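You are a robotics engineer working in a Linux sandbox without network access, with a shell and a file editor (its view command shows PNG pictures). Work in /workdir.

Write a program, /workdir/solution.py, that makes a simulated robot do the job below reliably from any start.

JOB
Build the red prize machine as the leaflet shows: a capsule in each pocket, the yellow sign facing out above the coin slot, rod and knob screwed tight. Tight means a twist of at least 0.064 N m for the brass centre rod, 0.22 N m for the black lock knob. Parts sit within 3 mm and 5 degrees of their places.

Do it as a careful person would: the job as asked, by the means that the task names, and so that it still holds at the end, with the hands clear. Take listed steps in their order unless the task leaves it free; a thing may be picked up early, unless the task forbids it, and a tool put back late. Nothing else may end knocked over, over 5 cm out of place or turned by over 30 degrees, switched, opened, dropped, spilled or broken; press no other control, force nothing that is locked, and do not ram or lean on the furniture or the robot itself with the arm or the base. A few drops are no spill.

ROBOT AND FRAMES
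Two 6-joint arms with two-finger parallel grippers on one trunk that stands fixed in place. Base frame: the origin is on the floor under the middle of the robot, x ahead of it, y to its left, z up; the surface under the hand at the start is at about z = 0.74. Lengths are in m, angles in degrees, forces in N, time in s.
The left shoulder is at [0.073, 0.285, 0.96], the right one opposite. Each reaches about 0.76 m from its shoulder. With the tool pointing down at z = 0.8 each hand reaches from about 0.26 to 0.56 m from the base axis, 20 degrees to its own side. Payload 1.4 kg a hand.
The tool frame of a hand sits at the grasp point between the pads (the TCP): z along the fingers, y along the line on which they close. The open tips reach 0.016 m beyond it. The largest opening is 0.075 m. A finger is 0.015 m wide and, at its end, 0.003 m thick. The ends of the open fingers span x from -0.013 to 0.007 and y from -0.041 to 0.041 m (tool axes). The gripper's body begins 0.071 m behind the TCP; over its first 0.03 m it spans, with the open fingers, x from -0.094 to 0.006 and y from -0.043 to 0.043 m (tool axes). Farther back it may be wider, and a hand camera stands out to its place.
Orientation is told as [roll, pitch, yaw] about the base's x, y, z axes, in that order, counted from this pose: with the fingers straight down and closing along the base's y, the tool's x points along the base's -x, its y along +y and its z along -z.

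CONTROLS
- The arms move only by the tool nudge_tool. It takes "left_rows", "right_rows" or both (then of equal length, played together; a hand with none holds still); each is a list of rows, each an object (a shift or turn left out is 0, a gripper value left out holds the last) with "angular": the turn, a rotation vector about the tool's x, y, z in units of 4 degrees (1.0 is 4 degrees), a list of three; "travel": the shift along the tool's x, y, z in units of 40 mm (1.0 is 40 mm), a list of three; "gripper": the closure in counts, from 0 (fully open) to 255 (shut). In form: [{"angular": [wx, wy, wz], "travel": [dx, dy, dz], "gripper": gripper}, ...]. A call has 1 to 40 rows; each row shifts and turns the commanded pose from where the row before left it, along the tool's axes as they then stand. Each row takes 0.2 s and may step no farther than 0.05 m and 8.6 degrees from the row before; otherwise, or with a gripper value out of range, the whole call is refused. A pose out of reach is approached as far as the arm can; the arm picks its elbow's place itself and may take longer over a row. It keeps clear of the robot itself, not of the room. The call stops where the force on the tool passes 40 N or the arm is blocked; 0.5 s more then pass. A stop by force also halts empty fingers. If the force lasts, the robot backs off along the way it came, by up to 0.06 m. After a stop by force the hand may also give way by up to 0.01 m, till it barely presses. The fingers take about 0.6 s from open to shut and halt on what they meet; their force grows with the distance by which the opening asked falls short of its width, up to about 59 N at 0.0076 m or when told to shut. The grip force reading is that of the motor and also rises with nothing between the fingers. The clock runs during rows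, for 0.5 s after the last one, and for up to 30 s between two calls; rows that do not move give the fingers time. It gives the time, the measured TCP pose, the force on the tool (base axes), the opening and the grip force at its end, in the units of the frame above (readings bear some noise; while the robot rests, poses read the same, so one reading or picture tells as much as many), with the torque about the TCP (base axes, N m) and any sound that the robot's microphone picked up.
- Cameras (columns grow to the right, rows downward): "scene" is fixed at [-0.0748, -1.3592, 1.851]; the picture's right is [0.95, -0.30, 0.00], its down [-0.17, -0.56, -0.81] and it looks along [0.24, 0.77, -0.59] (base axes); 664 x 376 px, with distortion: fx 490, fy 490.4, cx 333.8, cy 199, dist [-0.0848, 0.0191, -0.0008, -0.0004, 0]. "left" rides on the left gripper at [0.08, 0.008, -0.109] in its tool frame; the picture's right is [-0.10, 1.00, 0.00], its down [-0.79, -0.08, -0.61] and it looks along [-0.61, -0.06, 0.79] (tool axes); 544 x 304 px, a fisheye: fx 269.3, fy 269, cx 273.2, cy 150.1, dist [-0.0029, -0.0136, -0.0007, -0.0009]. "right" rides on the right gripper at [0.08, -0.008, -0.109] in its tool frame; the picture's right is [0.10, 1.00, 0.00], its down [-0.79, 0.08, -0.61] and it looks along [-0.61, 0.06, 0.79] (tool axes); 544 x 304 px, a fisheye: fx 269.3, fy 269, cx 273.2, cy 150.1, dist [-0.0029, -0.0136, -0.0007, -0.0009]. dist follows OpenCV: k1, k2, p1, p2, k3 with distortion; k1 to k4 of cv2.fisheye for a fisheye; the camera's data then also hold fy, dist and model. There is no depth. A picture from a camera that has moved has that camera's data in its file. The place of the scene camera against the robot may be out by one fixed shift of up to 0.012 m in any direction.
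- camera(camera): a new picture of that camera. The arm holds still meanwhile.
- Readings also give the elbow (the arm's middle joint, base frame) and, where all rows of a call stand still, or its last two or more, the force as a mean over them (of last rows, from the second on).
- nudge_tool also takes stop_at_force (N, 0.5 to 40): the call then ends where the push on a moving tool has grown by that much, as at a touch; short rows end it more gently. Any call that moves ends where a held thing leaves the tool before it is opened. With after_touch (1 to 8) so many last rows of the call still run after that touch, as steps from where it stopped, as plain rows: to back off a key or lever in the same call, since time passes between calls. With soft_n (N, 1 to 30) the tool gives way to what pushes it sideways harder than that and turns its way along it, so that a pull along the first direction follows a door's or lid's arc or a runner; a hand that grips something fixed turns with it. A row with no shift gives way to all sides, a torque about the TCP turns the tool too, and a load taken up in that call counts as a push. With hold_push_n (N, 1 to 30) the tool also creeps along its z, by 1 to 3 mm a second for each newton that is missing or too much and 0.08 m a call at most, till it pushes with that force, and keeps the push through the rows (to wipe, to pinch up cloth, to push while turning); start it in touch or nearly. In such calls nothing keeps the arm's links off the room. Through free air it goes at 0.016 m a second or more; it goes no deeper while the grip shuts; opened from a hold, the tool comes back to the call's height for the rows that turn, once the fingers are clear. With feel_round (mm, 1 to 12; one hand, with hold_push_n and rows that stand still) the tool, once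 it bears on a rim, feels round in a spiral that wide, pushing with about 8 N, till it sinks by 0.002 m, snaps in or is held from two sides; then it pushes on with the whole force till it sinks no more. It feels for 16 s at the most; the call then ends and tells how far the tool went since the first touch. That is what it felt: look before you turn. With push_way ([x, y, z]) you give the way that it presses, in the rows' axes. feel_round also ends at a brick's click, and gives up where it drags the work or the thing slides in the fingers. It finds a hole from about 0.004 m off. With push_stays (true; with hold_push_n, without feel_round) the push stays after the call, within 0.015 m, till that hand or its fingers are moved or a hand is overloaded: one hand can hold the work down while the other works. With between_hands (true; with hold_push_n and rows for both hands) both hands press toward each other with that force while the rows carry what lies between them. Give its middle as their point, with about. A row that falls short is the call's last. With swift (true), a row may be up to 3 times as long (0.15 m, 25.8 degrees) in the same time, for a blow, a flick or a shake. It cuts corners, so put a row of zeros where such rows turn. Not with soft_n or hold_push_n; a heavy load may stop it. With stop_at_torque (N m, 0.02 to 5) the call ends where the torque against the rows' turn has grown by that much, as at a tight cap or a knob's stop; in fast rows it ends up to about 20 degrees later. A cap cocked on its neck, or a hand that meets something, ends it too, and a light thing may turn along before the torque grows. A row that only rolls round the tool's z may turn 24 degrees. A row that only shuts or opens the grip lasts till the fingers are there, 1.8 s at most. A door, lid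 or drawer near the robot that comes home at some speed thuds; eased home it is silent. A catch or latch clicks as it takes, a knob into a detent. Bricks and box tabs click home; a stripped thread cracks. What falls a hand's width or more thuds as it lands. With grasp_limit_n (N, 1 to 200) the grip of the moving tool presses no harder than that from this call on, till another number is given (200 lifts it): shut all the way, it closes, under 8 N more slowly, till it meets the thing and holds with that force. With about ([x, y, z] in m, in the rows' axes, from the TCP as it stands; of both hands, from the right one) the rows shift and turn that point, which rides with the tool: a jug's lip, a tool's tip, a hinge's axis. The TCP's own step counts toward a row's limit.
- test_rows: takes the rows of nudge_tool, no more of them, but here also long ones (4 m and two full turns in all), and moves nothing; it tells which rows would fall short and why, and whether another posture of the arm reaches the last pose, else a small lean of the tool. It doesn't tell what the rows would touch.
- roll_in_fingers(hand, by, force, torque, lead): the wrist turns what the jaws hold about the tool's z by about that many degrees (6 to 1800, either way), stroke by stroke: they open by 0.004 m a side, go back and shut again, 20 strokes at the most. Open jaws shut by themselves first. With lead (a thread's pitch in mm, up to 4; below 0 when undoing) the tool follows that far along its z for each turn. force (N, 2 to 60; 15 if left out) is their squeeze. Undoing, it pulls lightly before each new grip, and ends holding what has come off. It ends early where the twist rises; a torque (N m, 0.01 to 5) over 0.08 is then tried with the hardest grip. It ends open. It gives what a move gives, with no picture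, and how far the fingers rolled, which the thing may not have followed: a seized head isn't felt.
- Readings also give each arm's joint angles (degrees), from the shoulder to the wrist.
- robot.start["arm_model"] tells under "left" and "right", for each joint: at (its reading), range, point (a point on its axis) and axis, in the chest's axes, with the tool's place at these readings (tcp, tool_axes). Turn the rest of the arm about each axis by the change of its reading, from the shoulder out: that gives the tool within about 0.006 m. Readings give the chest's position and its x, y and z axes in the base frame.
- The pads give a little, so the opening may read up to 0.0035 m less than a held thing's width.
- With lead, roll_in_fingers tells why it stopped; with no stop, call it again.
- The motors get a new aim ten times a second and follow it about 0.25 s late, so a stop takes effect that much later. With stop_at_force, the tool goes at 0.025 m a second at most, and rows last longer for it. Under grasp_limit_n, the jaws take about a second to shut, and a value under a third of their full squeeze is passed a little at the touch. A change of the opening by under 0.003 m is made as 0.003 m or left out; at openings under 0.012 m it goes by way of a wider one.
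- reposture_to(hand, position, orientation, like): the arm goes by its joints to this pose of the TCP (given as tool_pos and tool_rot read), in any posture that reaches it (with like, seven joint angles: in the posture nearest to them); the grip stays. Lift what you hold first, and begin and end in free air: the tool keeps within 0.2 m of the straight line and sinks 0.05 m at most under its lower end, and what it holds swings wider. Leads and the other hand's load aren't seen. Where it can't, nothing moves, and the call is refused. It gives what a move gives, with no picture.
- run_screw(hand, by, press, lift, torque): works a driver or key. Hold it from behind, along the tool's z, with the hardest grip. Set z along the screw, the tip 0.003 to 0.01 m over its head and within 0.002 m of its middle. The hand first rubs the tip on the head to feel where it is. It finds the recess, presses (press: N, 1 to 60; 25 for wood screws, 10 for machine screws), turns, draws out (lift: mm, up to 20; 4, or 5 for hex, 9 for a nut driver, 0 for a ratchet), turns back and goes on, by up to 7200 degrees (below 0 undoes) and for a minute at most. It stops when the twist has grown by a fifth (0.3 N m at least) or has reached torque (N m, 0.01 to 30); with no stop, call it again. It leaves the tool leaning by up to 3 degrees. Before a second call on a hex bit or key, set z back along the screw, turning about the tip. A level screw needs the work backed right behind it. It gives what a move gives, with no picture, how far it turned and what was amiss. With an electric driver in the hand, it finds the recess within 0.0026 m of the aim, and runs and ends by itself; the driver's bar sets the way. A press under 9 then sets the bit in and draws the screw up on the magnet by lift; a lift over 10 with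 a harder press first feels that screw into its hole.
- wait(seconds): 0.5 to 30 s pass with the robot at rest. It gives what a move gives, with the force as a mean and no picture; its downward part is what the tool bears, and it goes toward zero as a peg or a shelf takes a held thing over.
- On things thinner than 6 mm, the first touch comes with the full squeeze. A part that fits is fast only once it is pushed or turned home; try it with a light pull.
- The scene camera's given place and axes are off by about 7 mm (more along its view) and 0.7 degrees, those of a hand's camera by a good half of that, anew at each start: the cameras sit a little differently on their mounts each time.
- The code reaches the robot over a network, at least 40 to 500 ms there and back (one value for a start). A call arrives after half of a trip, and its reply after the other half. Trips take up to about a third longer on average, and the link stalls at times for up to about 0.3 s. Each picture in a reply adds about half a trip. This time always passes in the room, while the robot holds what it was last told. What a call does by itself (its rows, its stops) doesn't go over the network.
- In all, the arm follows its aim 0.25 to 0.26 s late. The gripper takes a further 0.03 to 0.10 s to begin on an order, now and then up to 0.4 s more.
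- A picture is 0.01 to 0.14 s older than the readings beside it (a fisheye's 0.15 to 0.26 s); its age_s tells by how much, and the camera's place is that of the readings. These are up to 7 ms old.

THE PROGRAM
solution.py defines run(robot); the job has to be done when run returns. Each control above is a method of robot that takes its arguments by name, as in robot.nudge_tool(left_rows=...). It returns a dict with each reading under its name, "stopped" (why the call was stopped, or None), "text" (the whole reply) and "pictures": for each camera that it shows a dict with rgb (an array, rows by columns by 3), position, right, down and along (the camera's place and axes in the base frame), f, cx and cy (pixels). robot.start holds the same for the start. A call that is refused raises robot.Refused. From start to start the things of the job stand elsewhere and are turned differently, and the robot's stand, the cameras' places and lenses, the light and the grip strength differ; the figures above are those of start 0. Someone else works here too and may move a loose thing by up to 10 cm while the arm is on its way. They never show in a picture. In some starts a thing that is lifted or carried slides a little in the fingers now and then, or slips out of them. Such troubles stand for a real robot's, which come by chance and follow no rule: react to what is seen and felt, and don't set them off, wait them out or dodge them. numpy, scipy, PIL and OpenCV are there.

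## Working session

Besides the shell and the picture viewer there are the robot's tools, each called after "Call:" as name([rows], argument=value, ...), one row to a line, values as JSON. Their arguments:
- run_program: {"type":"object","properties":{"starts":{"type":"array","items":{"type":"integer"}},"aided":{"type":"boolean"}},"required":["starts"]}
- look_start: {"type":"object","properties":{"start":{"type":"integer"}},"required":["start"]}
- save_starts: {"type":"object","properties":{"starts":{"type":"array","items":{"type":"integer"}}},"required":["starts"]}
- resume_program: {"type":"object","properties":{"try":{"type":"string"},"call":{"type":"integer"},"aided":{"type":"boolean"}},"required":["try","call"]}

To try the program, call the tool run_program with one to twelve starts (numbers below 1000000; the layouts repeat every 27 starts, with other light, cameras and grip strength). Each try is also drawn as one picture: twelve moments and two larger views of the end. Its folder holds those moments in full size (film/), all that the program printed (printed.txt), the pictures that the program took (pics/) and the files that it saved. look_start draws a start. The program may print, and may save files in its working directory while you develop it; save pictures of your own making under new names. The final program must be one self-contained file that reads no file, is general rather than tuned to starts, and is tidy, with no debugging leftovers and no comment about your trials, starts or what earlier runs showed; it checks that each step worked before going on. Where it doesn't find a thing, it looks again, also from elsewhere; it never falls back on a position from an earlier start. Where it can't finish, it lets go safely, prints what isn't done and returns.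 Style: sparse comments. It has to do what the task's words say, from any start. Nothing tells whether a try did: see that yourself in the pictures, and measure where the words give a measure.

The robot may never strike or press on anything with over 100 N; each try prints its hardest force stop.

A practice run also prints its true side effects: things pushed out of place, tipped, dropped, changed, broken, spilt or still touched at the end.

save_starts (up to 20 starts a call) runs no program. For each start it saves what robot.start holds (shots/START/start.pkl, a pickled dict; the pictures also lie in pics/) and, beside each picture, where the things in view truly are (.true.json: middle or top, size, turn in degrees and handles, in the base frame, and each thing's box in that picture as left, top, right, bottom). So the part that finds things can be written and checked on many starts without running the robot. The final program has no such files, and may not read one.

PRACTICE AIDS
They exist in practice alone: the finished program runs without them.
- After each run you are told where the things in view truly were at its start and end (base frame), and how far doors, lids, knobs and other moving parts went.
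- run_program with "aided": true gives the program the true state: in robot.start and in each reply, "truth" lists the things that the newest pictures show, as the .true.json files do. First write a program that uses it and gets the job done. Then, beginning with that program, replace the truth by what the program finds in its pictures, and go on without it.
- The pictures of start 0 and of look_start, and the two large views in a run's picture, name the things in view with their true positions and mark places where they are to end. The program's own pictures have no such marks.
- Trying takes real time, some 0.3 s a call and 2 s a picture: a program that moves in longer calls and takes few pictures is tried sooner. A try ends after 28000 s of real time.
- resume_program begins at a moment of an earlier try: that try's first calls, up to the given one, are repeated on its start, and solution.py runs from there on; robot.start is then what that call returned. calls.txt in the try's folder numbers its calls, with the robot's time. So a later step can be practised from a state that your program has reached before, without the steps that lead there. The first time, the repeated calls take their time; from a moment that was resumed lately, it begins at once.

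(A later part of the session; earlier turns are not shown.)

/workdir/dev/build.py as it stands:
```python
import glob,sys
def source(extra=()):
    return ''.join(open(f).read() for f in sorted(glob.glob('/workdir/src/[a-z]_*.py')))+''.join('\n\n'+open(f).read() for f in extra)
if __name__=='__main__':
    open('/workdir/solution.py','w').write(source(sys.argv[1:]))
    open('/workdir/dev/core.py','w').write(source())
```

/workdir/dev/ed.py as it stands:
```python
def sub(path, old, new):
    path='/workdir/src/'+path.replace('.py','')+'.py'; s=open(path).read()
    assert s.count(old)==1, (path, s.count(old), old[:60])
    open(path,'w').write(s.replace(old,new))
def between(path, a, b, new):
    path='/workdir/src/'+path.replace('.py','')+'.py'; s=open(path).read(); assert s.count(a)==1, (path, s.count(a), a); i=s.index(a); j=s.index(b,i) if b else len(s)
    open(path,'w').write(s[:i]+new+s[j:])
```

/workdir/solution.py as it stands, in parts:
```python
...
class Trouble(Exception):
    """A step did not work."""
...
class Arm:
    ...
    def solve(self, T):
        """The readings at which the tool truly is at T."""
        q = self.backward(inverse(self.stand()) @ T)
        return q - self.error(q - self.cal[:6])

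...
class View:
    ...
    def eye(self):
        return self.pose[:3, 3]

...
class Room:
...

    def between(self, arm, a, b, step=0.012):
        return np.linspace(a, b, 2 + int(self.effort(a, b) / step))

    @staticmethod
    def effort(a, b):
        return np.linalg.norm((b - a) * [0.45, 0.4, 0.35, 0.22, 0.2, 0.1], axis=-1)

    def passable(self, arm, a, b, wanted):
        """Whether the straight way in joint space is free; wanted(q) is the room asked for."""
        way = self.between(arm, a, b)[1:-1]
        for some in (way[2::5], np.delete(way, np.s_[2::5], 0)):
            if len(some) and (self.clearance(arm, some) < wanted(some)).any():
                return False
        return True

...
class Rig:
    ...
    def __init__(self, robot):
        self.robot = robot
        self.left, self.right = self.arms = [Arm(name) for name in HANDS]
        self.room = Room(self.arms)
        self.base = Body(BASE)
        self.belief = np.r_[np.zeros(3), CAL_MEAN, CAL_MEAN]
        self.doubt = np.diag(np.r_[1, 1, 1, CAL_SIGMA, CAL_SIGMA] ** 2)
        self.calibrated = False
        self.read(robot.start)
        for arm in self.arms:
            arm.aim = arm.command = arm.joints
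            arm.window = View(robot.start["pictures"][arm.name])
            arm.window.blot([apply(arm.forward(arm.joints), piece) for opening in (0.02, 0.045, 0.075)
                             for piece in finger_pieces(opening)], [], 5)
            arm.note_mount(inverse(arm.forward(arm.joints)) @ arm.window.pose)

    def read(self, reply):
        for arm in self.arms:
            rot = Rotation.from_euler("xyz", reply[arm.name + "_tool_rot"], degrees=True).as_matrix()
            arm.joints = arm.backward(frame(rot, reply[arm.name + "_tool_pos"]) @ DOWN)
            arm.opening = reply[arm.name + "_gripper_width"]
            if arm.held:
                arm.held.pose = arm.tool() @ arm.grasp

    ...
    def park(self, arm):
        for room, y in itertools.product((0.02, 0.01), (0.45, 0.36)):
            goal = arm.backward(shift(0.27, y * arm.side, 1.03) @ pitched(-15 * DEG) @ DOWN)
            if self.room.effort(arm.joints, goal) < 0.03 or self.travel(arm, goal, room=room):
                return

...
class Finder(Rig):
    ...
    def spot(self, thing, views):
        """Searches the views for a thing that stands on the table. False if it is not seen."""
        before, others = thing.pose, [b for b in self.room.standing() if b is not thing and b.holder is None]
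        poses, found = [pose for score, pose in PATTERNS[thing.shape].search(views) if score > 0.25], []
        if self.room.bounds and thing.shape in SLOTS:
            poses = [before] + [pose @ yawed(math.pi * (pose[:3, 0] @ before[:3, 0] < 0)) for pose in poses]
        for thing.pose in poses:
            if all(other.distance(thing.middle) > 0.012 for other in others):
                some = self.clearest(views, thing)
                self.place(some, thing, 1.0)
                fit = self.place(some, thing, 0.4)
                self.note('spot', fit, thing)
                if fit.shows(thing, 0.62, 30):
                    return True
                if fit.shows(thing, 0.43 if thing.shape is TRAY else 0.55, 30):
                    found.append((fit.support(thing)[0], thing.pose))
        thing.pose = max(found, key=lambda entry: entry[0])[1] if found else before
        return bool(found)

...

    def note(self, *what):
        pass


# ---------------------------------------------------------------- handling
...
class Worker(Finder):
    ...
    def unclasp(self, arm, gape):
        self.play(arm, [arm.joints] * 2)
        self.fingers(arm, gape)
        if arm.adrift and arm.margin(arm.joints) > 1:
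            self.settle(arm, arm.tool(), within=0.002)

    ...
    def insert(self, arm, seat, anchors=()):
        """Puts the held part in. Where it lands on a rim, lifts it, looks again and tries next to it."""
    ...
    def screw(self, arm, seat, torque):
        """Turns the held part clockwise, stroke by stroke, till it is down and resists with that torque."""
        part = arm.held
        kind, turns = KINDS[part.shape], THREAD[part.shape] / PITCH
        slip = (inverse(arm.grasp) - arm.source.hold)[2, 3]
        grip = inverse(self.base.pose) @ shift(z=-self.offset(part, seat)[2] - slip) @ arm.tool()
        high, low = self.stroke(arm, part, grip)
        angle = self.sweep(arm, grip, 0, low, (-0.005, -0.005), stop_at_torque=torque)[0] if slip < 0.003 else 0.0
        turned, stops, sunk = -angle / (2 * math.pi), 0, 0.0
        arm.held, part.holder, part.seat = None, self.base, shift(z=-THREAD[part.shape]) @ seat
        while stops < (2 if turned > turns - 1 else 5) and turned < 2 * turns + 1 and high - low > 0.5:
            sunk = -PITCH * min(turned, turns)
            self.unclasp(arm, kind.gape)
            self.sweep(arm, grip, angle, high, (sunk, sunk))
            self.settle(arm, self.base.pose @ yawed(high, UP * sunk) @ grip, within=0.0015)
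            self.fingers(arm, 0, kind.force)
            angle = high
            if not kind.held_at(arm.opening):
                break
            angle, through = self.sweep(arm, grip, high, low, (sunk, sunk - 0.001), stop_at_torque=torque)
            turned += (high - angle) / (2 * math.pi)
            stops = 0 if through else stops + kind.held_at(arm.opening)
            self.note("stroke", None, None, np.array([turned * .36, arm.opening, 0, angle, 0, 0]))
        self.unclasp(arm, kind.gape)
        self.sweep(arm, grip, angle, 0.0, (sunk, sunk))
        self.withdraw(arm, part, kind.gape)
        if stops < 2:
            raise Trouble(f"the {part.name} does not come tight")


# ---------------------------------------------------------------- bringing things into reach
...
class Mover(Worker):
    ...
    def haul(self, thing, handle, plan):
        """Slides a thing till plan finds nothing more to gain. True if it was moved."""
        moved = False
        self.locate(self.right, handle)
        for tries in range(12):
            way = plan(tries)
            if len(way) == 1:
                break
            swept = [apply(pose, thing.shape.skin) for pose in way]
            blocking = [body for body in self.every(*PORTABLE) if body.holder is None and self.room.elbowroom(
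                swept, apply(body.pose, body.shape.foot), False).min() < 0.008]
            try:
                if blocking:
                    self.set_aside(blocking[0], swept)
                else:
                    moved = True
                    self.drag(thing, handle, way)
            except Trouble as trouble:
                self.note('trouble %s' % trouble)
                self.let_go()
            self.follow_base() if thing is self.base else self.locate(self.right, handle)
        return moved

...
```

```bash
cd /workdir && cat src/c_vis.py src/c_wfind.py
```

```text
# ---------------------------------------------------------------- shapes

def line(a, b, step=0.004):
    """Edge samples: rows of a point and the edge's direction."""
    a, b = np.array(a, float), np.array(b, float)
    n = max(2, round(np.linalg.norm(b - a) / step))
    along = (np.arange(n)[:, None] + 1) / (n + 1)
    return np.hstack([a + (b - a) * along, np.tile(unit(b - a), (n, 1))])


def outline(corners, step=0.004):
    return np.vstack([line(a, b, step) for a, b in zip(corners, corners[1:] + corners[:1])])


def rectangle(hx, hy, z, step=0.004, x=0.0, y=0.0):
    return outline([(x - hx, y - hy, z), (x + hx, y - hy, z), (x + hx, y + hy, z), (x - hx, y + hy, z)], step)


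def uprights(hx, hy, z0, z1, step=0.004):
    return np.vstack([line((x, y, z0), (x, y, z1), step) for x in (-hx, hx) for y in (-hy, hy)])


def circle(radius, z, step=0.003, x=0.0, y=0.0):
    a = np.linspace(0, 2 * math.pi, max(8, round(2 * math.pi * radius / step)), endpoint=False)
    return np.c_[x + radius * np.cos(a), y + radius * np.sin(a), z + 0 * a, -np.sin(a), np.cos(a), 0 * a]


class Box:
    def __init__(self, hx, hy, z0, z1, x=0.0, y=0.0, clear=False):
        self.centre = np.array([x, y, (z0 + z1) / 2])
        self.half = np.array([hx, hy, (z1 - z0) / 2])
        self.clear = clear

    def distance(self, points):
        d = np.abs(points - self.centre) - self.half
        return np.linalg.norm(np.maximum(d, 0), axis=-1) + np.minimum(d.max(-1), 0)

    def hides(self, eye, points, grow):
        d = points - eye
        d[np.abs(d) < 1e-9] = 1e-9
        a, b = (self.centre - self.half - grow - eye) / d, (self.centre + self.half + grow - eye) / d
        near, far = np.minimum(a, b).max(1), np.maximum(a, b).min(1)
        return (near < far) & (near < 1) & (far > 0)

    def contour(self, eye):
        return np.zeros((0, 6))

    def skin(self):
        steps = [np.linspace(-1, 1, 2 + int(h / 0.008)) for h in self.half]
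        grid = np.array(list(itertools.product(*steps)))
        return self.centre + self.half * grid[(np.abs(grid) > 0.999).sum(1) > 1]


class Cylinder:
    def __init__(self, radius, z0, z1, sides=True, clear=False):
        self.radius, self.z0, self.z1, self.sides, self.clear = radius, z0, z1, sides, clear

    def distance(self, points):
        d = np.stack([np.hypot(points[..., 0], points[..., 1]) - self.radius,
                      np.maximum(self.z0 - points[..., 2], points[..., 2] - self.z1)], -1)
        return np.linalg.norm(np.maximum(d, 0), axis=-1) + np.minimum(d.max(-1), 0)

    def hides(self, eye, points, grow):
        d = points - eye
        d[np.abs(d) < 1e-9] = 1e-9
        a, b = (d[:, :2] ** 2).sum(1), d[:, :2] @ eye[:2]
        disc = b * b - a * (eye[:2] @ eye[:2] - (self.radius + grow) ** 2)
        root = np.sqrt(np.maximum(disc, 0))
        low, high = (self.z0 - grow - eye[2]) / d[:, 2], (self.z1 + grow - eye[2]) / d[:, 2]
        near = np.maximum((-b - root) / a, np.minimum(low, high))
        far = np.minimum((-b + root) / a, np.maximum(low, high))
        return (disc > 0) & (near < far) & (near < 1) & (far > 0)

    def contour(self, eye):
        """The two lines along which the cylinder's side shows against what lies behind it."""
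        away = math.hypot(eye[0], eye[1])
        if not self.sides:
            return np.zeros((0, 6))
        half = math.acos(min(1.0, self.radius / (away + 1e-9)))
        ends = [self.radius * np.array([math.cos(a), math.sin(a)])
                for a in math.atan2(eye[1], eye[0]) + np.array([-half, half])]
        return np.vstack([line((*e, self.z0), (*e, self.z1), 0.003) for e in ends])

    def skin(self):
        levels = np.linspace(self.z0, self.z1, 2 + int((self.z1 - self.z0) / 0.02))
        return np.vstack([circle(self.radius, z, 0.014)[:, :3] for z in levels])


class Ball:
    def __init__(self, radius, z, clear=False):
        self.radius, self.centre, self.clear = radius, UP * z, clear

    def distance(self, points):
        return np.linalg.norm(points - self.centre, axis=-1) - self.radius

    def hides(self, eye, points, grow):
        d = points - eye
        return self.distance(eye + d * (d @ (self.centre - eye) / (d * d).sum(1)).clip(0, 1)[:, None]) < grow

    def contour(self, eye):
        ray = eye - self.centre
        near = self.radius * min(1.0, self.radius / np.linalg.norm(ray))
        rot = about(2, math.atan2(ray[1], ray[0])) @ about(1, math.acos(unit(ray)[2]))
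        ring = circle(math.sqrt(self.radius ** 2 - near ** 2), near, 0.002)
        return np.hstack([ring[:, :3] @ rot.T + self.centre, ring[:, 3:] @ rot.T])

    def skin(self):
        return np.vstack([circle(self.radius * math.cos(a), self.radius * math.sin(a), 0.014)[:, :3] + self.centre
                          for a in (0.6, math.pi / 2)])


class Shape:
    """Edges that show in pictures, and solids that hide them and must not be hit.
    With a tint, the edges of its opaque solids count only next to that colour; edges fainter than grain hardly count."""

    def __init__(self, name, edges, solids, weight=0.0, tint=None, grain=2.0):
        self.name, self.edges, self.solids = name, np.vstack(edges), solids
        self.weight, self.tint, self.grain = weight, tint, grain
        self.skin = np.vstack([solid.skin() for solid in solids])
        self.middle = (self.skin.min(0) + self.skin.max(0)) / 2
        self.size = np.linalg.norm(self.skin - self.middle, axis=1).max()
        self.height = self.skin[:, 2].max()
        rim = np.unique((self.skin * [1, 1, 0]).round(3), axis=0)
        self.foot = np.vstack([rim, 0.6 * rim[::3], 0.25 * rim[::8]])


class Body:
    """A thing on the table, or one that rides in a holder; seat is its pose there, slot the first one."""

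    def __init__(self, shape, seat=None, holder=None):
        self.name, self.shape, self.holder = shape.name, shape, holder
        self.seat = self.slot = seat

    @property
    def pose(self):
        return self.holder.pose @ self.seat if self.holder else self.seat

    @pose.setter
    def pose(self, pose):
        self.seat = inverse(self.holder.pose) @ pose if self.holder else pose

    @property
    def pos(self):
        return self.pose[:3, 3]

    @property
    def middle(self):
        return apply(self.pose, self.shape.middle)

    @property
    def skin(self):
        return apply(self.pose, self.shape.skin)

    def distance(self, points):
        local = apply(inverse(self.pose), points)
        return np.min([solid.distance(local) for solid in self.shape.solids], axis=0)

    def hides(self, eye, points, grow):
        back = inverse(self.pose)
        eye, points = apply(back, eye), apply(back, points)
        hidden = np.zeros(len(points), bool)
        for solid in self.shape.solids:
            if not solid.clear:
                hidden |= solid.hides(eye, points, grow)
            elif isinstance(solid, Box) and abs(unit(eye - solid.centre)[1]) < 0.15:
                hidden |= solid.hides(eye, points, 0.0007)  # seen edge on, a pane is a mirror
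        return hidden


# ---------------------------------------------------------------- pictures

class View:
    """A picture with its camera. Hand pictures also know the arm and what it hides."""

    def __init__(self, picture):
        self.rgb = picture["rgb"]
        self.image = cv2.GaussianBlur(self.rgb.astype(np.float32), (0, 0), 0.6)
        u, _, v = np.linalg.svd(np.array([picture["right"], picture["down"], picture["along"]]).T)
        self.pose = frame(u @ v, picture["position"])
        self.focal = np.array([picture["f"], picture["fy"]])
        self.centre = np.array([picture["cx"], picture["cy"]])
        self.dist = np.array(picture["dist"])
        self.fisheye = picture["model"] == "fisheye"
        rows, cols = np.indices(self.rgb.shape[:2])
        rim = 1.06 * self.focal[0] if self.fisheye else np.inf
        self.blind = (np.hypot(cols - self.centre[0], rows - self.centre[1]) > rim).astype(np.uint8)
        self.arm = self.joints = self.hues = None

    @property
    def eye(self):
        return self.pose[:3, 3]

    def pixels(self, local):
        r = np.hypot(local[..., 0], local[..., 1]) + 1e-12
        k = self.dist
        if self.fisheye:
            t = np.minimum(np.arctan2(r, local[..., 2]), 1.5)
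            bent = t * (1 + t * t * (k[0] + t * t * (k[1] + t * t * (k[2] + t * t * k[3]))))
        else:
            t = np.minimum(r / np.maximum(local[..., 2], 1e-6), 1.5)
            bent = t * (1 + t * t * (k[0] + t * t * k[1]))
        return local[..., :2] * (bent / r)[..., None] * self.focal + self.centre

    def project(self, points):
        return self.pixels((points - self.eye) @ self.pose[:3, :3])

    def blot(self, pieces, balls, grow):
        """Marks as hidden what lies behind convex pieces and balls."""
        mask = np.zeros_like(self.blind)
        for piece in pieces:
            local = (piece - self.eye) @ self.pose[:3, :3]
            if local[:, 2].min() > 0.005:
                cv2.fillConvexPoly(mask, cv2.convexHull(self.pixels(local).round().astype(np.int32)), 1)
        for ball in balls:
            local = (ball[:3] - self.eye) @ self.pose[:3, :3]
            if local[2] > 0.005:
                radius = 1.1 * self.focal[0] * ball[3] / np.linalg.norm(local)
                cv2.circle(mask, self.pixels(local).round().astype(int).tolist(), int(radius), 1, -1)
        self.blind |= cv2.dilate(mask, cv2.getStructuringElement(cv2.MORPH_ELLIPSE, (2 * grow + 1,) * 2))

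    def shows(self, uv):
        rows, cols = self.blind.shape
        u, v = np.round(uv[..., 0]).astype(int), np.round(uv[..., 1]).astype(int)
        inside = (u > 2) & (u < cols - 3) & (v > 2) & (v < rows - 3)
        return inside & (self.blind[v.clip(0, rows - 1), u.clip(0, cols - 1)] == 0)

    def sees(self, points, bodies=(), own=None):
        seen = self.shows(self.project(points))
        rays = points - self.eye
        depth = np.linalg.norm(rays, axis=1)
        for body in bodies:
            offset = body.middle - self.eye
            if (offset @ offset - (rays @ offset / depth) ** 2).min() < (body.shape.size + 0.03) ** 2:
                seen &= ~body.hides(self.eye, points, -0.0003)
        if own is not None:
            seen &= ~own.hides(self.eye, points, -0.0003)
        return seen

    def colours(self, uv, image=None):
        grid = uv.reshape(-1, uv.shape[-2], 2).astype(np.float32)
        out = cv2.remap(self.image if image is None else image, grid, None, cv2.INTER_CUBIC,
                        borderMode=cv2.BORDER_REPLICATE)
        return out.reshape(uv.shape[:-1] + out.shape[2:])


class Trace:
    """A body's visible edge samples in a view, each with the picture's contrast across it."""
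    STEP = 0.5

    def __init__(self, view, body, others):
        self.view, self.body = view, body
        eye = apply(inverse(body.pose), view.eye)
        samples = np.vstack([body.shape.edges] + [s.contour(eye) for s in body.shape.solids])
        points, tangents = apply(body.pose, samples[:, :3]), samples[:, 3:] @ body.pose[:3, :3].T
        uv = view.project(points)
        run = view.project(points + 1e-4 * tangents) - uv
        scale = 1e-4 * view.focal[0] / np.linalg.norm(points - view.eye, axis=1)
        keep = view.sees(points, [b for b in others if b is not body], body)
        keep &= np.linalg.norm(run, axis=1) > 0.15 * scale
        self.local, self.points, self.uv, self.run = samples[keep, :3], points[keep], uv[keep], unit(run[keep])
        self.glaring = np.abs((unit(points - view.eye) * tangents)[keep, :2].sum(1)) > 0.78
        self.normal = self.run[:, ::-1] * [1, -1]
        self.count = int(keep.sum())
        self.slope = np.stack([((view.project(self.points + 1e-5 * axis) - self.uv) * self.normal).sum(1)
                               for axis in np.eye(3)], 1) / 1e-5

    def motion(self, centre):
        """Pixels across each edge for a twist of the body about centre."""
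        return np.hstack([self.slope, np.cross(self.points - centre, self.slope)])

    def scan(self, reach):
        offsets = np.arange(-reach - 1, reach + 1) * self.STEP
        offsets = np.r_[offsets, offsets[-1] + self.STEP]
        middle = self.uv[:, None] + offsets[None, :, None] * self.normal[:, None]
        before, on, after = (self.view.colours(middle + a * self.run[:, None]) for a in (-1, 0, 1))
        mean = (before + on + after) / 3
        across = np.linalg.norm(mean[:, 2:] - mean[:, :-2], axis=-1)
        lengthwise = np.linalg.norm(after - before, axis=-1)[:, 1:-1] / 2
        contrast = np.maximum(across - lengthwise, 0) / (1.5 + 0.015 * mean[:, 1:-1].mean(-1))
        a, b, c = across[:, :-2], across[:, 1:-1], across[:, 2:]
        self.peaks = np.zeros(across.shape, np.float32)
        self.peaks[:, 1:-1] = (b >= a) & (b > c)
        shape = self.body.shape
        self.peaks *= contrast ** 2 / (contrast ** 2 + shape.grain ** 2) * self.view.shows(middle[:, 1:-1])
        if shape.tint:
            tinted = (np.min([s.distance(self.local) for s in shape.solids if not s.clear], axis=0) < 0.0006) & ~self.glaring
            self.peaks[tinted] *= cv2.dilate(shape.tint(mean), np.ones((1, 7), np.uint8))[tinted, 1:-1]
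        self.places = np.tile(offsets[1:-1], (self.count, 1))
        self.places[:, 1:-1] += np.clip(0.5 * (a - c) / np.minimum(a - 2 * b + c, -1e-6), -1, 1) * self.STEP


def sift(peaks, motion, rng, draws=600):
    """Cross-entropy search for the unit-normal step that lays most samples on edges."""
    count, dof = motion.shape
    reach = peaks.shape[1] // 2
    rows = np.arange(count)[:, None] * peaks.shape[1]
    mean, root = np.zeros(dof), np.eye(dof)
    motion = (motion / Trace.STEP).astype(np.float32)
    for _ in range(14):
        blur = max(1.2, 0.3 * float(np.sqrt(((motion @ root) ** 2).sum(1).mean())))
        kernel = np.exp(-0.5 * (np.arange(-int(3 * blur), int(3 * blur) + 1) / blur) ** 2)
        field = 1 - np.exp(-1.5 * cv2.filter2D(peaks, -1, kernel[None], borderType=cv2.BORDER_CONSTANT))
        field[:, [0, -1]] = 0
        steps = mean + rng.standard_normal((draws, dof)) @ root.T
        index = (motion @ steps.T.astype(np.float32) + reach + 0.5).clip(0, 2 * reach).astype(np.int32)
        score = field.ravel()[rows + index].sum(0) - 0.4 * (steps ** 2).sum(1)
        best = steps[np.argsort(-score)[:draws // 12]]
        mean = best.mean(0)
        root = np.linalg.cholesky(0.8 * np.cov(best.T).reshape(dof, dof) + 0.2 * root @ root.T)
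        if blur == 1.2 and np.sqrt(((motion @ root) ** 2).sum(1).mean()) < 1.5:
            break
    return mean


def pull(peaks, places, moved, width):
    """For each sample: how far its edge is, and how surely it has one."""
    gap = places - moved[:, None]
    weight = peaks * np.exp(-0.5 * (gap / width) ** 2)
    total = weight.sum(1)
    return (weight * gap).sum(1) / (total + 1e-9), total / (total + 0.15)


class Fit:
    """Moves cameras and bodies, each within its one-sigma twists, till the edges match.

    free maps a view or a body to its twists about its eye or middle. Bodies that are
    seen but not free stand still and so hold the cameras."""
    NOISE = 0.9

    def __init__(self, views, bodies, free, others=()):
        self.views, self.bodies = views, bodies
        self.others = list(dict.fromkeys(list(bodies) + list(others)))
        self.items = {}
        dof = 0
        for item, twists in free.items():
            twists = twists[:, np.abs(twists).sum(0) > 0]
            if twists.shape[1] > 6:
                twists = np.linalg.cholesky(twists @ twists.T)
            centre = (item.eye if isinstance(item, View) else item.middle).copy()
            self.items[item] = (slice(dof, dof + twists.shape[1]), twists, centre, item.pose.copy())
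            dof += twists.shape[1]
        self.state = np.zeros(dof)
        self.cov = np.eye(dof)
        self.traces = []
        self.round(np.random.default_rng(0))
        self.round(None)

    def round(self, rng):
        self.traces = [t for t in (Trace(v, b, self.others) for v in self.views for b in self.bodies) if t.count > 2]
        if not self.traces:
            return
        motion = np.vstack([self.motion(trace) for trace in self.traces])
        reach = 8 if rng is None else int(np.clip(3 * np.linalg.norm(motion, axis=1).max() + 2, 4, 45) / Trace.STEP)
        for trace in self.traces:
            trace.scan(reach)
        peaks, places = (np.vstack([getattr(t, name) for t in self.traces]) for name in ("peaks", "places"))
        step = np.zeros(len(self.state))
        if rng is not None and len(step):
            some = slice(None, None, 1 + len(peaks) // 500)
            step = sift(peaks[some], motion[some], rng)
        for width in (1.2, 0.9, 0.7, 0.6, 0.5, 0.5):
            gap, sure = pull(peaks, places, motion @ step, width)
            weighted = motion.T * sure / self.NOISE ** 2
            self.cov = np.linalg.inv(weighted @ motion + np.eye(len(step)))
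            step = step + self.cov @ (weighted @ gap - self.state - step)
        self.state += step
        self.adopt()
        ends = np.cumsum([t.count for t in self.traces])[:-1]
        for trace, s, g in zip(self.traces, np.split(sure, ends), np.split(gap, ends)):
            trace.sure, trace.gap = s, g

    def motion(self, trace):
        rows = np.zeros((trace.count, len(self.state)))
        for item, sign in ((trace.body, 1), (trace.body.holder, 1), (trace.view, -1)):
            if item in self.items:
                span, twists, centre, _ = self.items[item]
                rows[:, span] = sign * trace.motion(centre + (twists @ self.state[span])[:3]) @ twists
        return rows

    def support(self, body, view=None, above=-1.0):
        """The share of the body's visible samples that lie on an edge, and how many these are."""
        sure = [t.sure[t.local[:, 2] > above] for t in self.traces if body in (t.body, t.body.holder) and view in (None, t.view)]
        count = sum(some.sum() for some in sure) / 0.85
        return count / max(sum(map(len, sure)), 1), count

    def score(self, body):
        """How far the samples that lie on an edge outnumber half of all."""
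        share, count = self.support(body)
        return count * (1 - 0.5 / max(share, 0.1))

    def shows(self, body, share=0.5, count=15, above=-1.0):
        return all(np.greater(self.support(body, above=above), (share, count)))

    @property
    def samples(self):
        return sum(trace.count for trace in self.traces)

    def adopt(self):
        for item, (span, twists, centre, start) in self.items.items():
            item.pose = nudged(start, twists @ self.state[span], centre)

    def undo(self):
        for item, (_, _, _, start) in self.items.items():
            item.pose = start


# ---------------------------------------------------------------- searching pictures

GREY, SHADOW, WHITE, DARK, BLACK, RED, WOOD, YELLOW, GOLD, BLUE, DIMNESS = range(11)
PALETTE = np.array([(1, 1, 1), (0.68, 0.68, 0.68), (1.38, 1.36, 1.33), (0.42, 0.42, 0.4), (0.17, 0.17, 0.17),
                    (1.35, 0.52, 0.47), (1.03, 0.83, 0.58), (1.42, 1.17, 0.68), (0.76, 0.54, 0.08), (0.27, 0.52, 0.68)])


def redness(rgb):
    r, g, b = np.moveaxis(rgb, -1, 0)
    return np.clip(((r - np.maximum(g, b)) / (r + 25) - 0.22) / 0.15, 0, 1) * (g - b < 0.45 * (r - b))


def blueness(rgb):
    r, _, b = np.moveaxis(rgb, -1, 0)
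    return np.clip(((b - r) / (b + 25) - 0.2) / 0.15, 0, 1)


def yellowness(rgb):
    _, g, b = np.moveaxis(rgb, -1, 0)
    return np.clip(((g - b) / (g + 25) - 0.2) / 0.15, 0, 1)


def table_grid(step, x=(0.18, 0.86), y=(-0.62, 0.62)):
    xs, ys = np.meshgrid(np.arange(*x, step), np.arange(*y, step), indexing="ij")
    return np.stack([xs, ys, np.full(xs.shape, TABLE)], -1)


def hues(view):
    """Each pixel's share in each colour of the palette, and its dimness, judged against the table's grey."""
    def tones(rgb):
        total = rgb.sum(-1) + 0.3
        return np.stack([0.8 * np.log(total), 6 * (rgb[..., 0] - rgb[..., 1]) / total,
                         6 * (rgb[..., 1] - rgb[..., 2]) / total], -1).astype(np.float32)

    if view.hues is None:
        uv = view.project(table_grid(0.015, (0.36, 0.68), (-0.48, 0.48)).reshape(1, -1, 3))
        plain = view.colours(uv)[view.shows(uv)]
        plain = plain[np.ptp(plain, axis=1) < 0.25 * plain.max(1)]
        grey = np.percentile(plain, 60, axis=0) if len(plain) > 20 else np.full(3, 165.0)
        known = tones(PALETTE)
        nearness = (tones(view.image / grey) @ known.T - (known ** 2).sum(1) / 2) / 0.12 ** 2
        shares = np.exp(nearness - nearness.max(-1, keepdims=True))
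        dimness = np.clip(np.log(grey.max() / (view.image.max(-1) + 4)) / 3, 0, 1)
        view.hues = (255 * np.dstack([shares / shares.sum(-1, keepdims=True), dimness])).astype(np.uint8)
    return view.hues


def red_boxes(view, half, height, spots):
    """Poses, best first, at which a box on one of the spots fills a red patch of the picture."""
    red = np.where(view.blind, 0.4, redness(view.image)).astype(np.float32)
    tops = view.project(spots + UP * height)
    spots = spots[view.shows(tops) & (view.colours(tops[None], cv2.blur(red, (15, 15)))[0] > 0.5)]
    corners = np.array(list(itertools.product((-half, 0, half), (-half, 0, half), (0, height))))
    scored = []
    for spot, angle in itertools.product(spots, np.arange(0, 90, 6) * DEG):
        pose = yawed(angle, spot)
        uv = view.project(apply(pose, corners))
        low = np.maximum(uv.min(0).astype(int), 0)
        patch = red[low[1]:int(uv[:, 1].max()) + 1:2, low[0]:int(uv[:, 0].max()) + 1:2]
        mask = cv2.fillConvexPoly(np.zeros(patch.shape, np.uint8), cv2.convexHull(((uv - low) * 4).astype(np.int32)), 1, shift=3)
        scored.append((float((patch[mask > 0] - 0.4).sum()), pose))
    best = []
    for score, pose in sorted(scored, key=lambda entry: -entry[0]):
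        if score > 50 and all(np.linalg.norm(pose[:3, 3] - other[:3, 3]) > 0.08 for other in best):
            best.append(pose)
    return best


class Pattern:
    """How a thing looks from above: groups of level points that have, or lack, some colours."""
    STEP = 0.003

    def __init__(self, period, *groups):
        self.angles = np.arange(0, period, 3) * DEG
        self.groups = [(colours, weight, np.array(points)[:, :3]) for colours, weight, points in groups]

    def search(self, views, count=7):
        """The best scores over the table, each with its pose."""
        grid = table_grid(self.STEP)
        rows, cols = grid.shape[:2]
        pad, maps = 45, {}
        for colours, _, points in self.groups:
            if (colours, points[0, 2]) not in maps:
                maps[colours, points[0, 2]] = np.pad(self.level(views, grid + UP * points[0, 2], colours), pad)
        best, turn = np.zeros((2, rows, cols), np.float32)
        for angle in self.angles:
            score = np.zeros_like(best)
            for colours, weight, points in self.groups:
                cells = (apply(yawed(angle), points)[:, :2] / self.STEP).round().astype(int) + pad
                level = maps[colours, points[0, 2]]
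                score += sum(level[i:i + rows, j:j + cols] for i, j in cells) * (weight / len(cells))
            turn[score > best] = angle
            best = np.maximum(best, score)
        found = []
        for _ in range(count):
            cell = np.unravel_index(best.argmax(), best.shape)
            found.append((float(best[cell]), yawed(float(turn[cell]), grid[cell])))
            best[np.linalg.norm(grid - grid[cell], axis=-1) < 0.025] = 0
        return found

    @staticmethod
    def level(views, points, colours):
        """How much of these colours the views show at the points, near and steep views counting most."""
        total, weights = 0.0, 0.5
        for view in views:
            uv, rays = view.project(points), view.eye - points
            squares = (rays ** 2).sum(-1)
            weight = view.shows(uv) * np.maximum(rays[..., 2] / np.sqrt(squares) - 0.3, 0) / squares ** 2 / 4
            total = total + weight * view.colours(uv, hues(view)[..., list(colours)].sum(-1, dtype=np.float32) / 255)
            weights = weights + weight
        return (total / weights).astype(np.float32)
```

```bash
cd /workdir && cat dev/devlib.py dev/y1.py dev/x19.py
```

```text
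# ---- dev only
import pickle, time, sys, traceback, copyreg, io
np.set_printoptions(suppress=True, linewidth=200, precision=2)
MMDEG = np.repeat([1e3, 1 / DEG], 3)
class Spy:
    def __init__(s, robot, n=0):
        s.r = robot; s.start = robot.start; s.Refused = robot.Refused; s.n = n; s.truth = {}; s.last = robot.start; s.note(robot.start)
    def note(s, rep):
        t = rep.get('truth')
        if t: s.truth = t['things'] if isinstance(t, dict) else t
    def __getattr__(s, k):
        f = getattr(s.r, k)
        def g(**kw):
            s.n += 1
            rep = f(**kw); s.note(rep)
            if k != 'camera':
                s.last = rep
                ex = [l for l in rep['text'].split('\n') if l and not l.startswith(('left_', 'right_', 'chest', 'time', 'truth', 'left joints', 'right joints'))]
                if ex or rep['stopped']: print(f'  #{s.n}', k, (' | '.join(ex)).replace('; the commanded pose is now the measured one', '')[:200])
            return rep
        return g
SHAPES = {k: v for k, v in globals().items() if isinstance(v, Shape)}
class P_(pickle.Pickler):
    def persistent_id(s, o):
        if isinstance(o, Spy): return ('spy', 0)
        if isinstance(o, Shape):
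            for k, v in SHAPES.items():
                if v is o: return ('shape', k)
        if isinstance(o, type) and globals().get(o.__name__) is o: return ('cls', o.__name__)
    def reducer_override(s, o):
        if type(o) is View: return copyreg._reconstructor, (View, object, None), {**o.__dict__, 'rgb': None, 'image': None, 'hues': None, 'blind': None, 'png': cv2.imencode('.png', o.blind)[1].tobytes()}
        if globals().get(type(o).__name__) is type(o) and not isinstance(o, (Spy, BaseException)) and hasattr(o, '__dict__'): return copyreg._reconstructor, (type(o), object, None), o.__dict__
        return NotImplemented
class U_(pickle.Unpickler):
    spy = None
    def persistent_load(s, p): return s.spy if p[0] == 'spy' else globals()[p[1]]
def vset_(s, d):
    s.__dict__.update(d); s.blind = cv2.imdecode(np.frombuffer(d['png'], np.uint8), 0)
View.__setstate__ = vset_
_view = Rig.view
def view_(self, arm):
    v = _view(self, arm); v.n = self.robot.n
    return v
Rig.view = view_
def dump(o, name):
    with open(name, 'wb') as f: P_(f).dump(o)
def undump(name, spy=None):
    u = U_(open(name, 'rb')); u.spy = spy
    return u.load()
def checkpoint(o, spy, tag):
    dump((spy.n, o), f'ck_{tag}.pkl'); print(f'[ck {tag} call {spy.n} t={spy.last["time_s"]:.0f} cpu={time.process_time():.0f}]')
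def restore(robot, path):
    spy = Spy(robot); spy.n, o = undump(path, spy)
    return spy, o
def things(spy, name): return [t for t in spy.truth if name in t['name']]
def tpose(t): 
    T = yawed(t['yaw'] * DEG, (*t['centre'][:2], t['foot_top_z'][0]))
    return T @ shift(y=0.011) if 'base' in t['name'] else T
def paint(fit, name, sc=2):
    ims = []
    for v in fit.views:
        im = cv2.resize(v.rgb[:, :, ::-1], None, fx=sc, fy=sc, interpolation=cv2.INTER_CUBIC)
        for t in fit.traces:
            if t.view is v:
                for u, s in zip(v.project(apply(t.body.pose, t.local)), t.sure): cv2.circle(im, tuple(int(round(a)) for a in (u + .5) * sc - .5), 1, (0, 255, 0) if s > .4 else (255, 0, 255), -1)
        ims.append(im)
    cv2.imwrite(name, np.hstack(ims), [cv2.IMWRITE_JPEG_QUALITY, 80])
def populate(rig, spy, truth):
    G = rig.base.pose @ inverse(tpose([t for t in truth if 'base' in t['name']][0]))
    names = {'wheel': WHEEL, 'capsule': CAPSULE, 'rod': ROD, 'post': POST, 'sign': SIGN, 'plain': PANE, 'lid': LID}
    P = {k: [Body(s, G @ tpose(t)) for t in truth if k in t['name']] for k, s in names.items()}
    mid = lambda L: frame(L[0].pose[:3, :3], np.r_[np.mean([b.pos[:2] for b in L], 0), TABLE])
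    P['prack'] = [Body(POST_RACK, mid(P['post'] + P['rod']))]; P['grack'] = [Body(PANE_RACK, mid(P['sign'] + P['plain']))]; P['tray'] = [Body(TRAY, mid(P['capsule']))]
    P['knob'] = [Body(KNOB, shift(.531, -.381, .74))]
    for L in P.values(): rig.room.bodies += L
    rig.P = P; rig.room.floor = TABLE
def T0truth(n):
    import json
    return json.load(open(f'/workdir/shots/{n}/pics/000_scene.true.json'))['things']

LOG = []
_play = Rig.play
def play_(self, arm, path, opening=None, **kw):
    ok = _play(self, arm, path, opening, **kw)
    LOG.append((self.robot.n, arm.name, np.array(path[-1]), np.zeros(6), arm.joints.copy(), self.robot.last[arm.name + '_contact_force'], self.robot.last[arm.name + '_moment'], arm.opening))
    return ok
Rig.play = play_
def note_(self, tag, fit=None, part=None, off=None):
    if not hasattr(self, 'robot'): return
    n = self.robot.n; out = [f'#{n}', tag]
    if tag == 'SNAP': return dump((self, fit), f's{n:04d}.pkl')
    if fit is not None:
        paint(fit, f'f{n:04d}_{tag.split()[0]}.jpg')
        if part is not None: out += [part.name, ' '.join('%.2f/%d' % fit.support(part, v) for v in fit.views)]
    if off is not None: out.append(' '.join('%.1f' % v for v in off * MMDEG))
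    if part is not None and self.robot.truth and things(self.robot, 'base'):
        B = tpose(things(self.robot, 'base')[0]); mine = apply(inverse(self.base.pose), part.middle)
        c = [(np.linalg.norm(apply(inverse(B), t['centre']) - mine), t) for t in self.robot.truth]
        d, t = min(c, key=lambda a: a[0])
        if d < 0.02: out += ['err', ' '.join('%.1f' % v for v in (apply(inverse(B), t['centre']) - mine) * 1e3), 'tilt', t['tilt']]
    print(*out)
Finder.note = note_
def guarded(f):
    def run(robot):
        out = sys.stdout; sys.stdout = open('log.txt', 'w', buffering=1)
        try: f(robot)
        except Exception: traceback.print_exc(limit=-4, file=sys.stdout)
        finally:
            pickle.dump(LOG, open('play.pkl', 'wb')); sys.stdout.close(); sys.stdout = out
            print(*[l[:110] for l in open('log.txt').read().split('\n')[-2:-1]], sep='\n')
    return run

STEPS = 'prepare wheel capsules rod posts panes lid knob'.split()
def steps(rig, spy, names):
    for k in names:
        getattr(rig, k)(); checkpoint(rig, spy, k)
@guarded
def run(robot):
    spy = Spy(robot); rig = Builder(spy)
    steps(rig, spy, STEPS + ['clear_away'])
@guarded
def run(robot):
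    spy, rig = restore(robot, '/workdir/runs/031_start73/ck_lid.pkl')
    rig.room.wall = 0.67
    for a in rig.arms: a.__dict__.setdefault('adrift', False)
    steps(rig, spy, ['knob', 'clear_away'])
```

```bash
cd /workdir && python3 - <<'EOF'
exec(open('/workdir/dev/ed.py').read())
sub('h_work', '''            raise Trouble(f"the {part.name} does not come tight")
''', '''            raise Trouble(f"the {part.name} does not come tight")
        print(f"The {part.name} resists {torque} N m after {turned:.1f} turns.")
''')
sub('j_job', '''        for arm in self.arms:
            if not arm.held:
                self.unclasp(arm, min(arm.opening + 0.012, 0.075))
            self.park(arm)
''', '''        for arm in self.arms:
            with suppress(Trouble):
                if not arm.held:
                    self.unclasp(arm, min(arm.opening + 0.012, 0.075))
                self.park(arm)
''')
EOF
cat > dev/final.py <<'EOF'
import re, sys, ast
sys.path.insert(0, '/workdir/dev')
from build import source
s = source()
s = s.replace('''
    def note(self, *what):
        pass
''', '')
s = re.sub(r"except Trouble as trouble:\n( +)self\.note\(.*\n", "except Trouble:\n", s)
s = ''.join(l for l in s.splitlines(True) if 'self.note(' not in l)
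ast.parse(s)
open('/workdir/solution.py', 'w').write(s)
names = re.findall(r'\w+', s)
from collections import Counter
c = Counter(names)
tree = ast.parse(s)
defs = [n.name for n in ast.walk(tree) if isinstance(n, (ast.FunctionDef, ast.ClassDef))]
stores = [n.id for n in ast.walk(tree) if isinstance(n, ast.Name) and isinstance(n.ctx, ast.Store)]
attrs = {n.attr for n in ast.walk(tree) if isinstance(n, ast.Attribute) and isinstance(n.ctx, ast.Store)}
loads = {n.attr for n in ast.walk(tree) if isinstance(n, ast.Attribute) and isinstance(n.ctx, ast.Load)}
print('once:', sorted({n for n in defs + stores if c[n] == 1}), 'attrs never read:', attrs - loads)
for f in ast.walk(tree):
    if isinstance(f, ast.FunctionDef):
        st = {n.id for n in ast.walk(f) if isinstance(n, ast.Name) and isinstance(n.ctx, ast.Store)} | {a.arg for a in f.args.args}
        ld = {n.id for n in ast.walk(f) if isinstance(n, ast.Name) and isinstance(n.ctx, ast.Load)}
        if st - ld - {'_', 'self'}: print('unused in', f.name, st - ld - {'_', 'self'})
print(len(s.splitlines()), 'lines; longest', max(map(len, s.splitlines())))
EOF
python3 dev/final.py && grep -n "note\|open(\|print(\|truth" solution.py; python3 -c "import solution"
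```

```text
once: ['GREY', 'SHADOW'] attrs never read: {'gap'}
unused in contour {'eye'}
unused in between {'arm'}
unused in crosswise {'q'}
2322 lines; longest 139
221:    def note_mount(self, mount):
1073:            arm.note_mount(inverse(arm.forward(arm.joints)) @ arm.window.pose)
1170:            arm.note_mount(inverse(arm.forward(arm.joints)) @ view.pose)
1911:        print(f"The {part.name} resists {torque} N m after {turned:.1f} turns.")
2318:        print("The prize machine is built.")
2320:        print(f"Stopped: {trouble}. Not done: {', '.join(step.__name__ for step in steps)}.")
```

```bash
cd /workdir && python3 - <<'EOF'
exec(open('/workdir/dev/ed.py').read())
sub('c_vis', '''        for trace, s, g in zip(self.traces, np.split(sure, ends), np.split(gap, ends)):
            trace.sure, trace.gap = s, g
''', '''        for trace, some in zip(self.traces, np.split(sure, ends)):
            trace.sure = some
''')
sub('e_room', '''    def between(self, arm, a, b, step=0.012):
        return np.linspace(a, b, 2 + int(self.effort(a, b) / step))

''', '')
sub('e_room', 'way = self.between(arm, a, b)[1:-1]', 'way = np.linspace(a, b, 2 + int(self.effort(a, b) / 0.012))[1:-1]')
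EOF
grep -n "\.between(\|\.cov\b" src/*.py; python3 dev/final.py && python3 -c "import solution" && cp solution.py dev/final_036.py && rm -rf dev/src_036 && cp -r src dev/src_036
```

```text
src/c_vis.py:311:        root = np.linalg.cholesky(0.8 * np.cov(best.T).reshape(dof, dof) + 0.2 * root @ root.T)
src/c_vis.py:345:        self.cov = np.eye(dof)
src/c_vis.py:366:            self.cov = np.linalg.inv(weighted @ motion + np.eye(len(step)))
src/c_vis.py:367:            step = step + self.cov @ (weighted @ gap - self.state - step)
once: ['GREY', 'SHADOW'] attrs never read: set()
unused in contour {'eye'}
unused in crosswise {'q'}
2319 lines; longest 139
```

```bash
cd /workdir && python3 - <<'EOF'
exec(open('/workdir/dev/ed.py').read())
sub('c_vis', '''        self.cov = np.eye(dof)
''', '')
sub('c_vis', '''            self.cov = np.linalg.inv(weighted @ motion + np.eye(len(step)))
            step = step + self.cov @ (weighted @ gap - self.state - step)
''', '''            step = step + np.linalg.solve(weighted @ motion + np.eye(len(step)), weighted @ gap - self.state - step)
''')
EOF
python3 -c "
import numpy as np
print(np.linalg.solve(np.zeros((0,0)), np.zeros(0)), np.__version__)"
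python3 dev/final.py && python3 -c "import solution" && cp solution.py dev/final_036.py && rm -rf dev/src_036 && cp -r src dev/src_036
```

```text
[] 2.3.5
once: ['GREY', 'SHADOW'] attrs never read: set()
unused in contour {'eye'}
unused in crosswise {'q'}
2317 lines; longest 139
```

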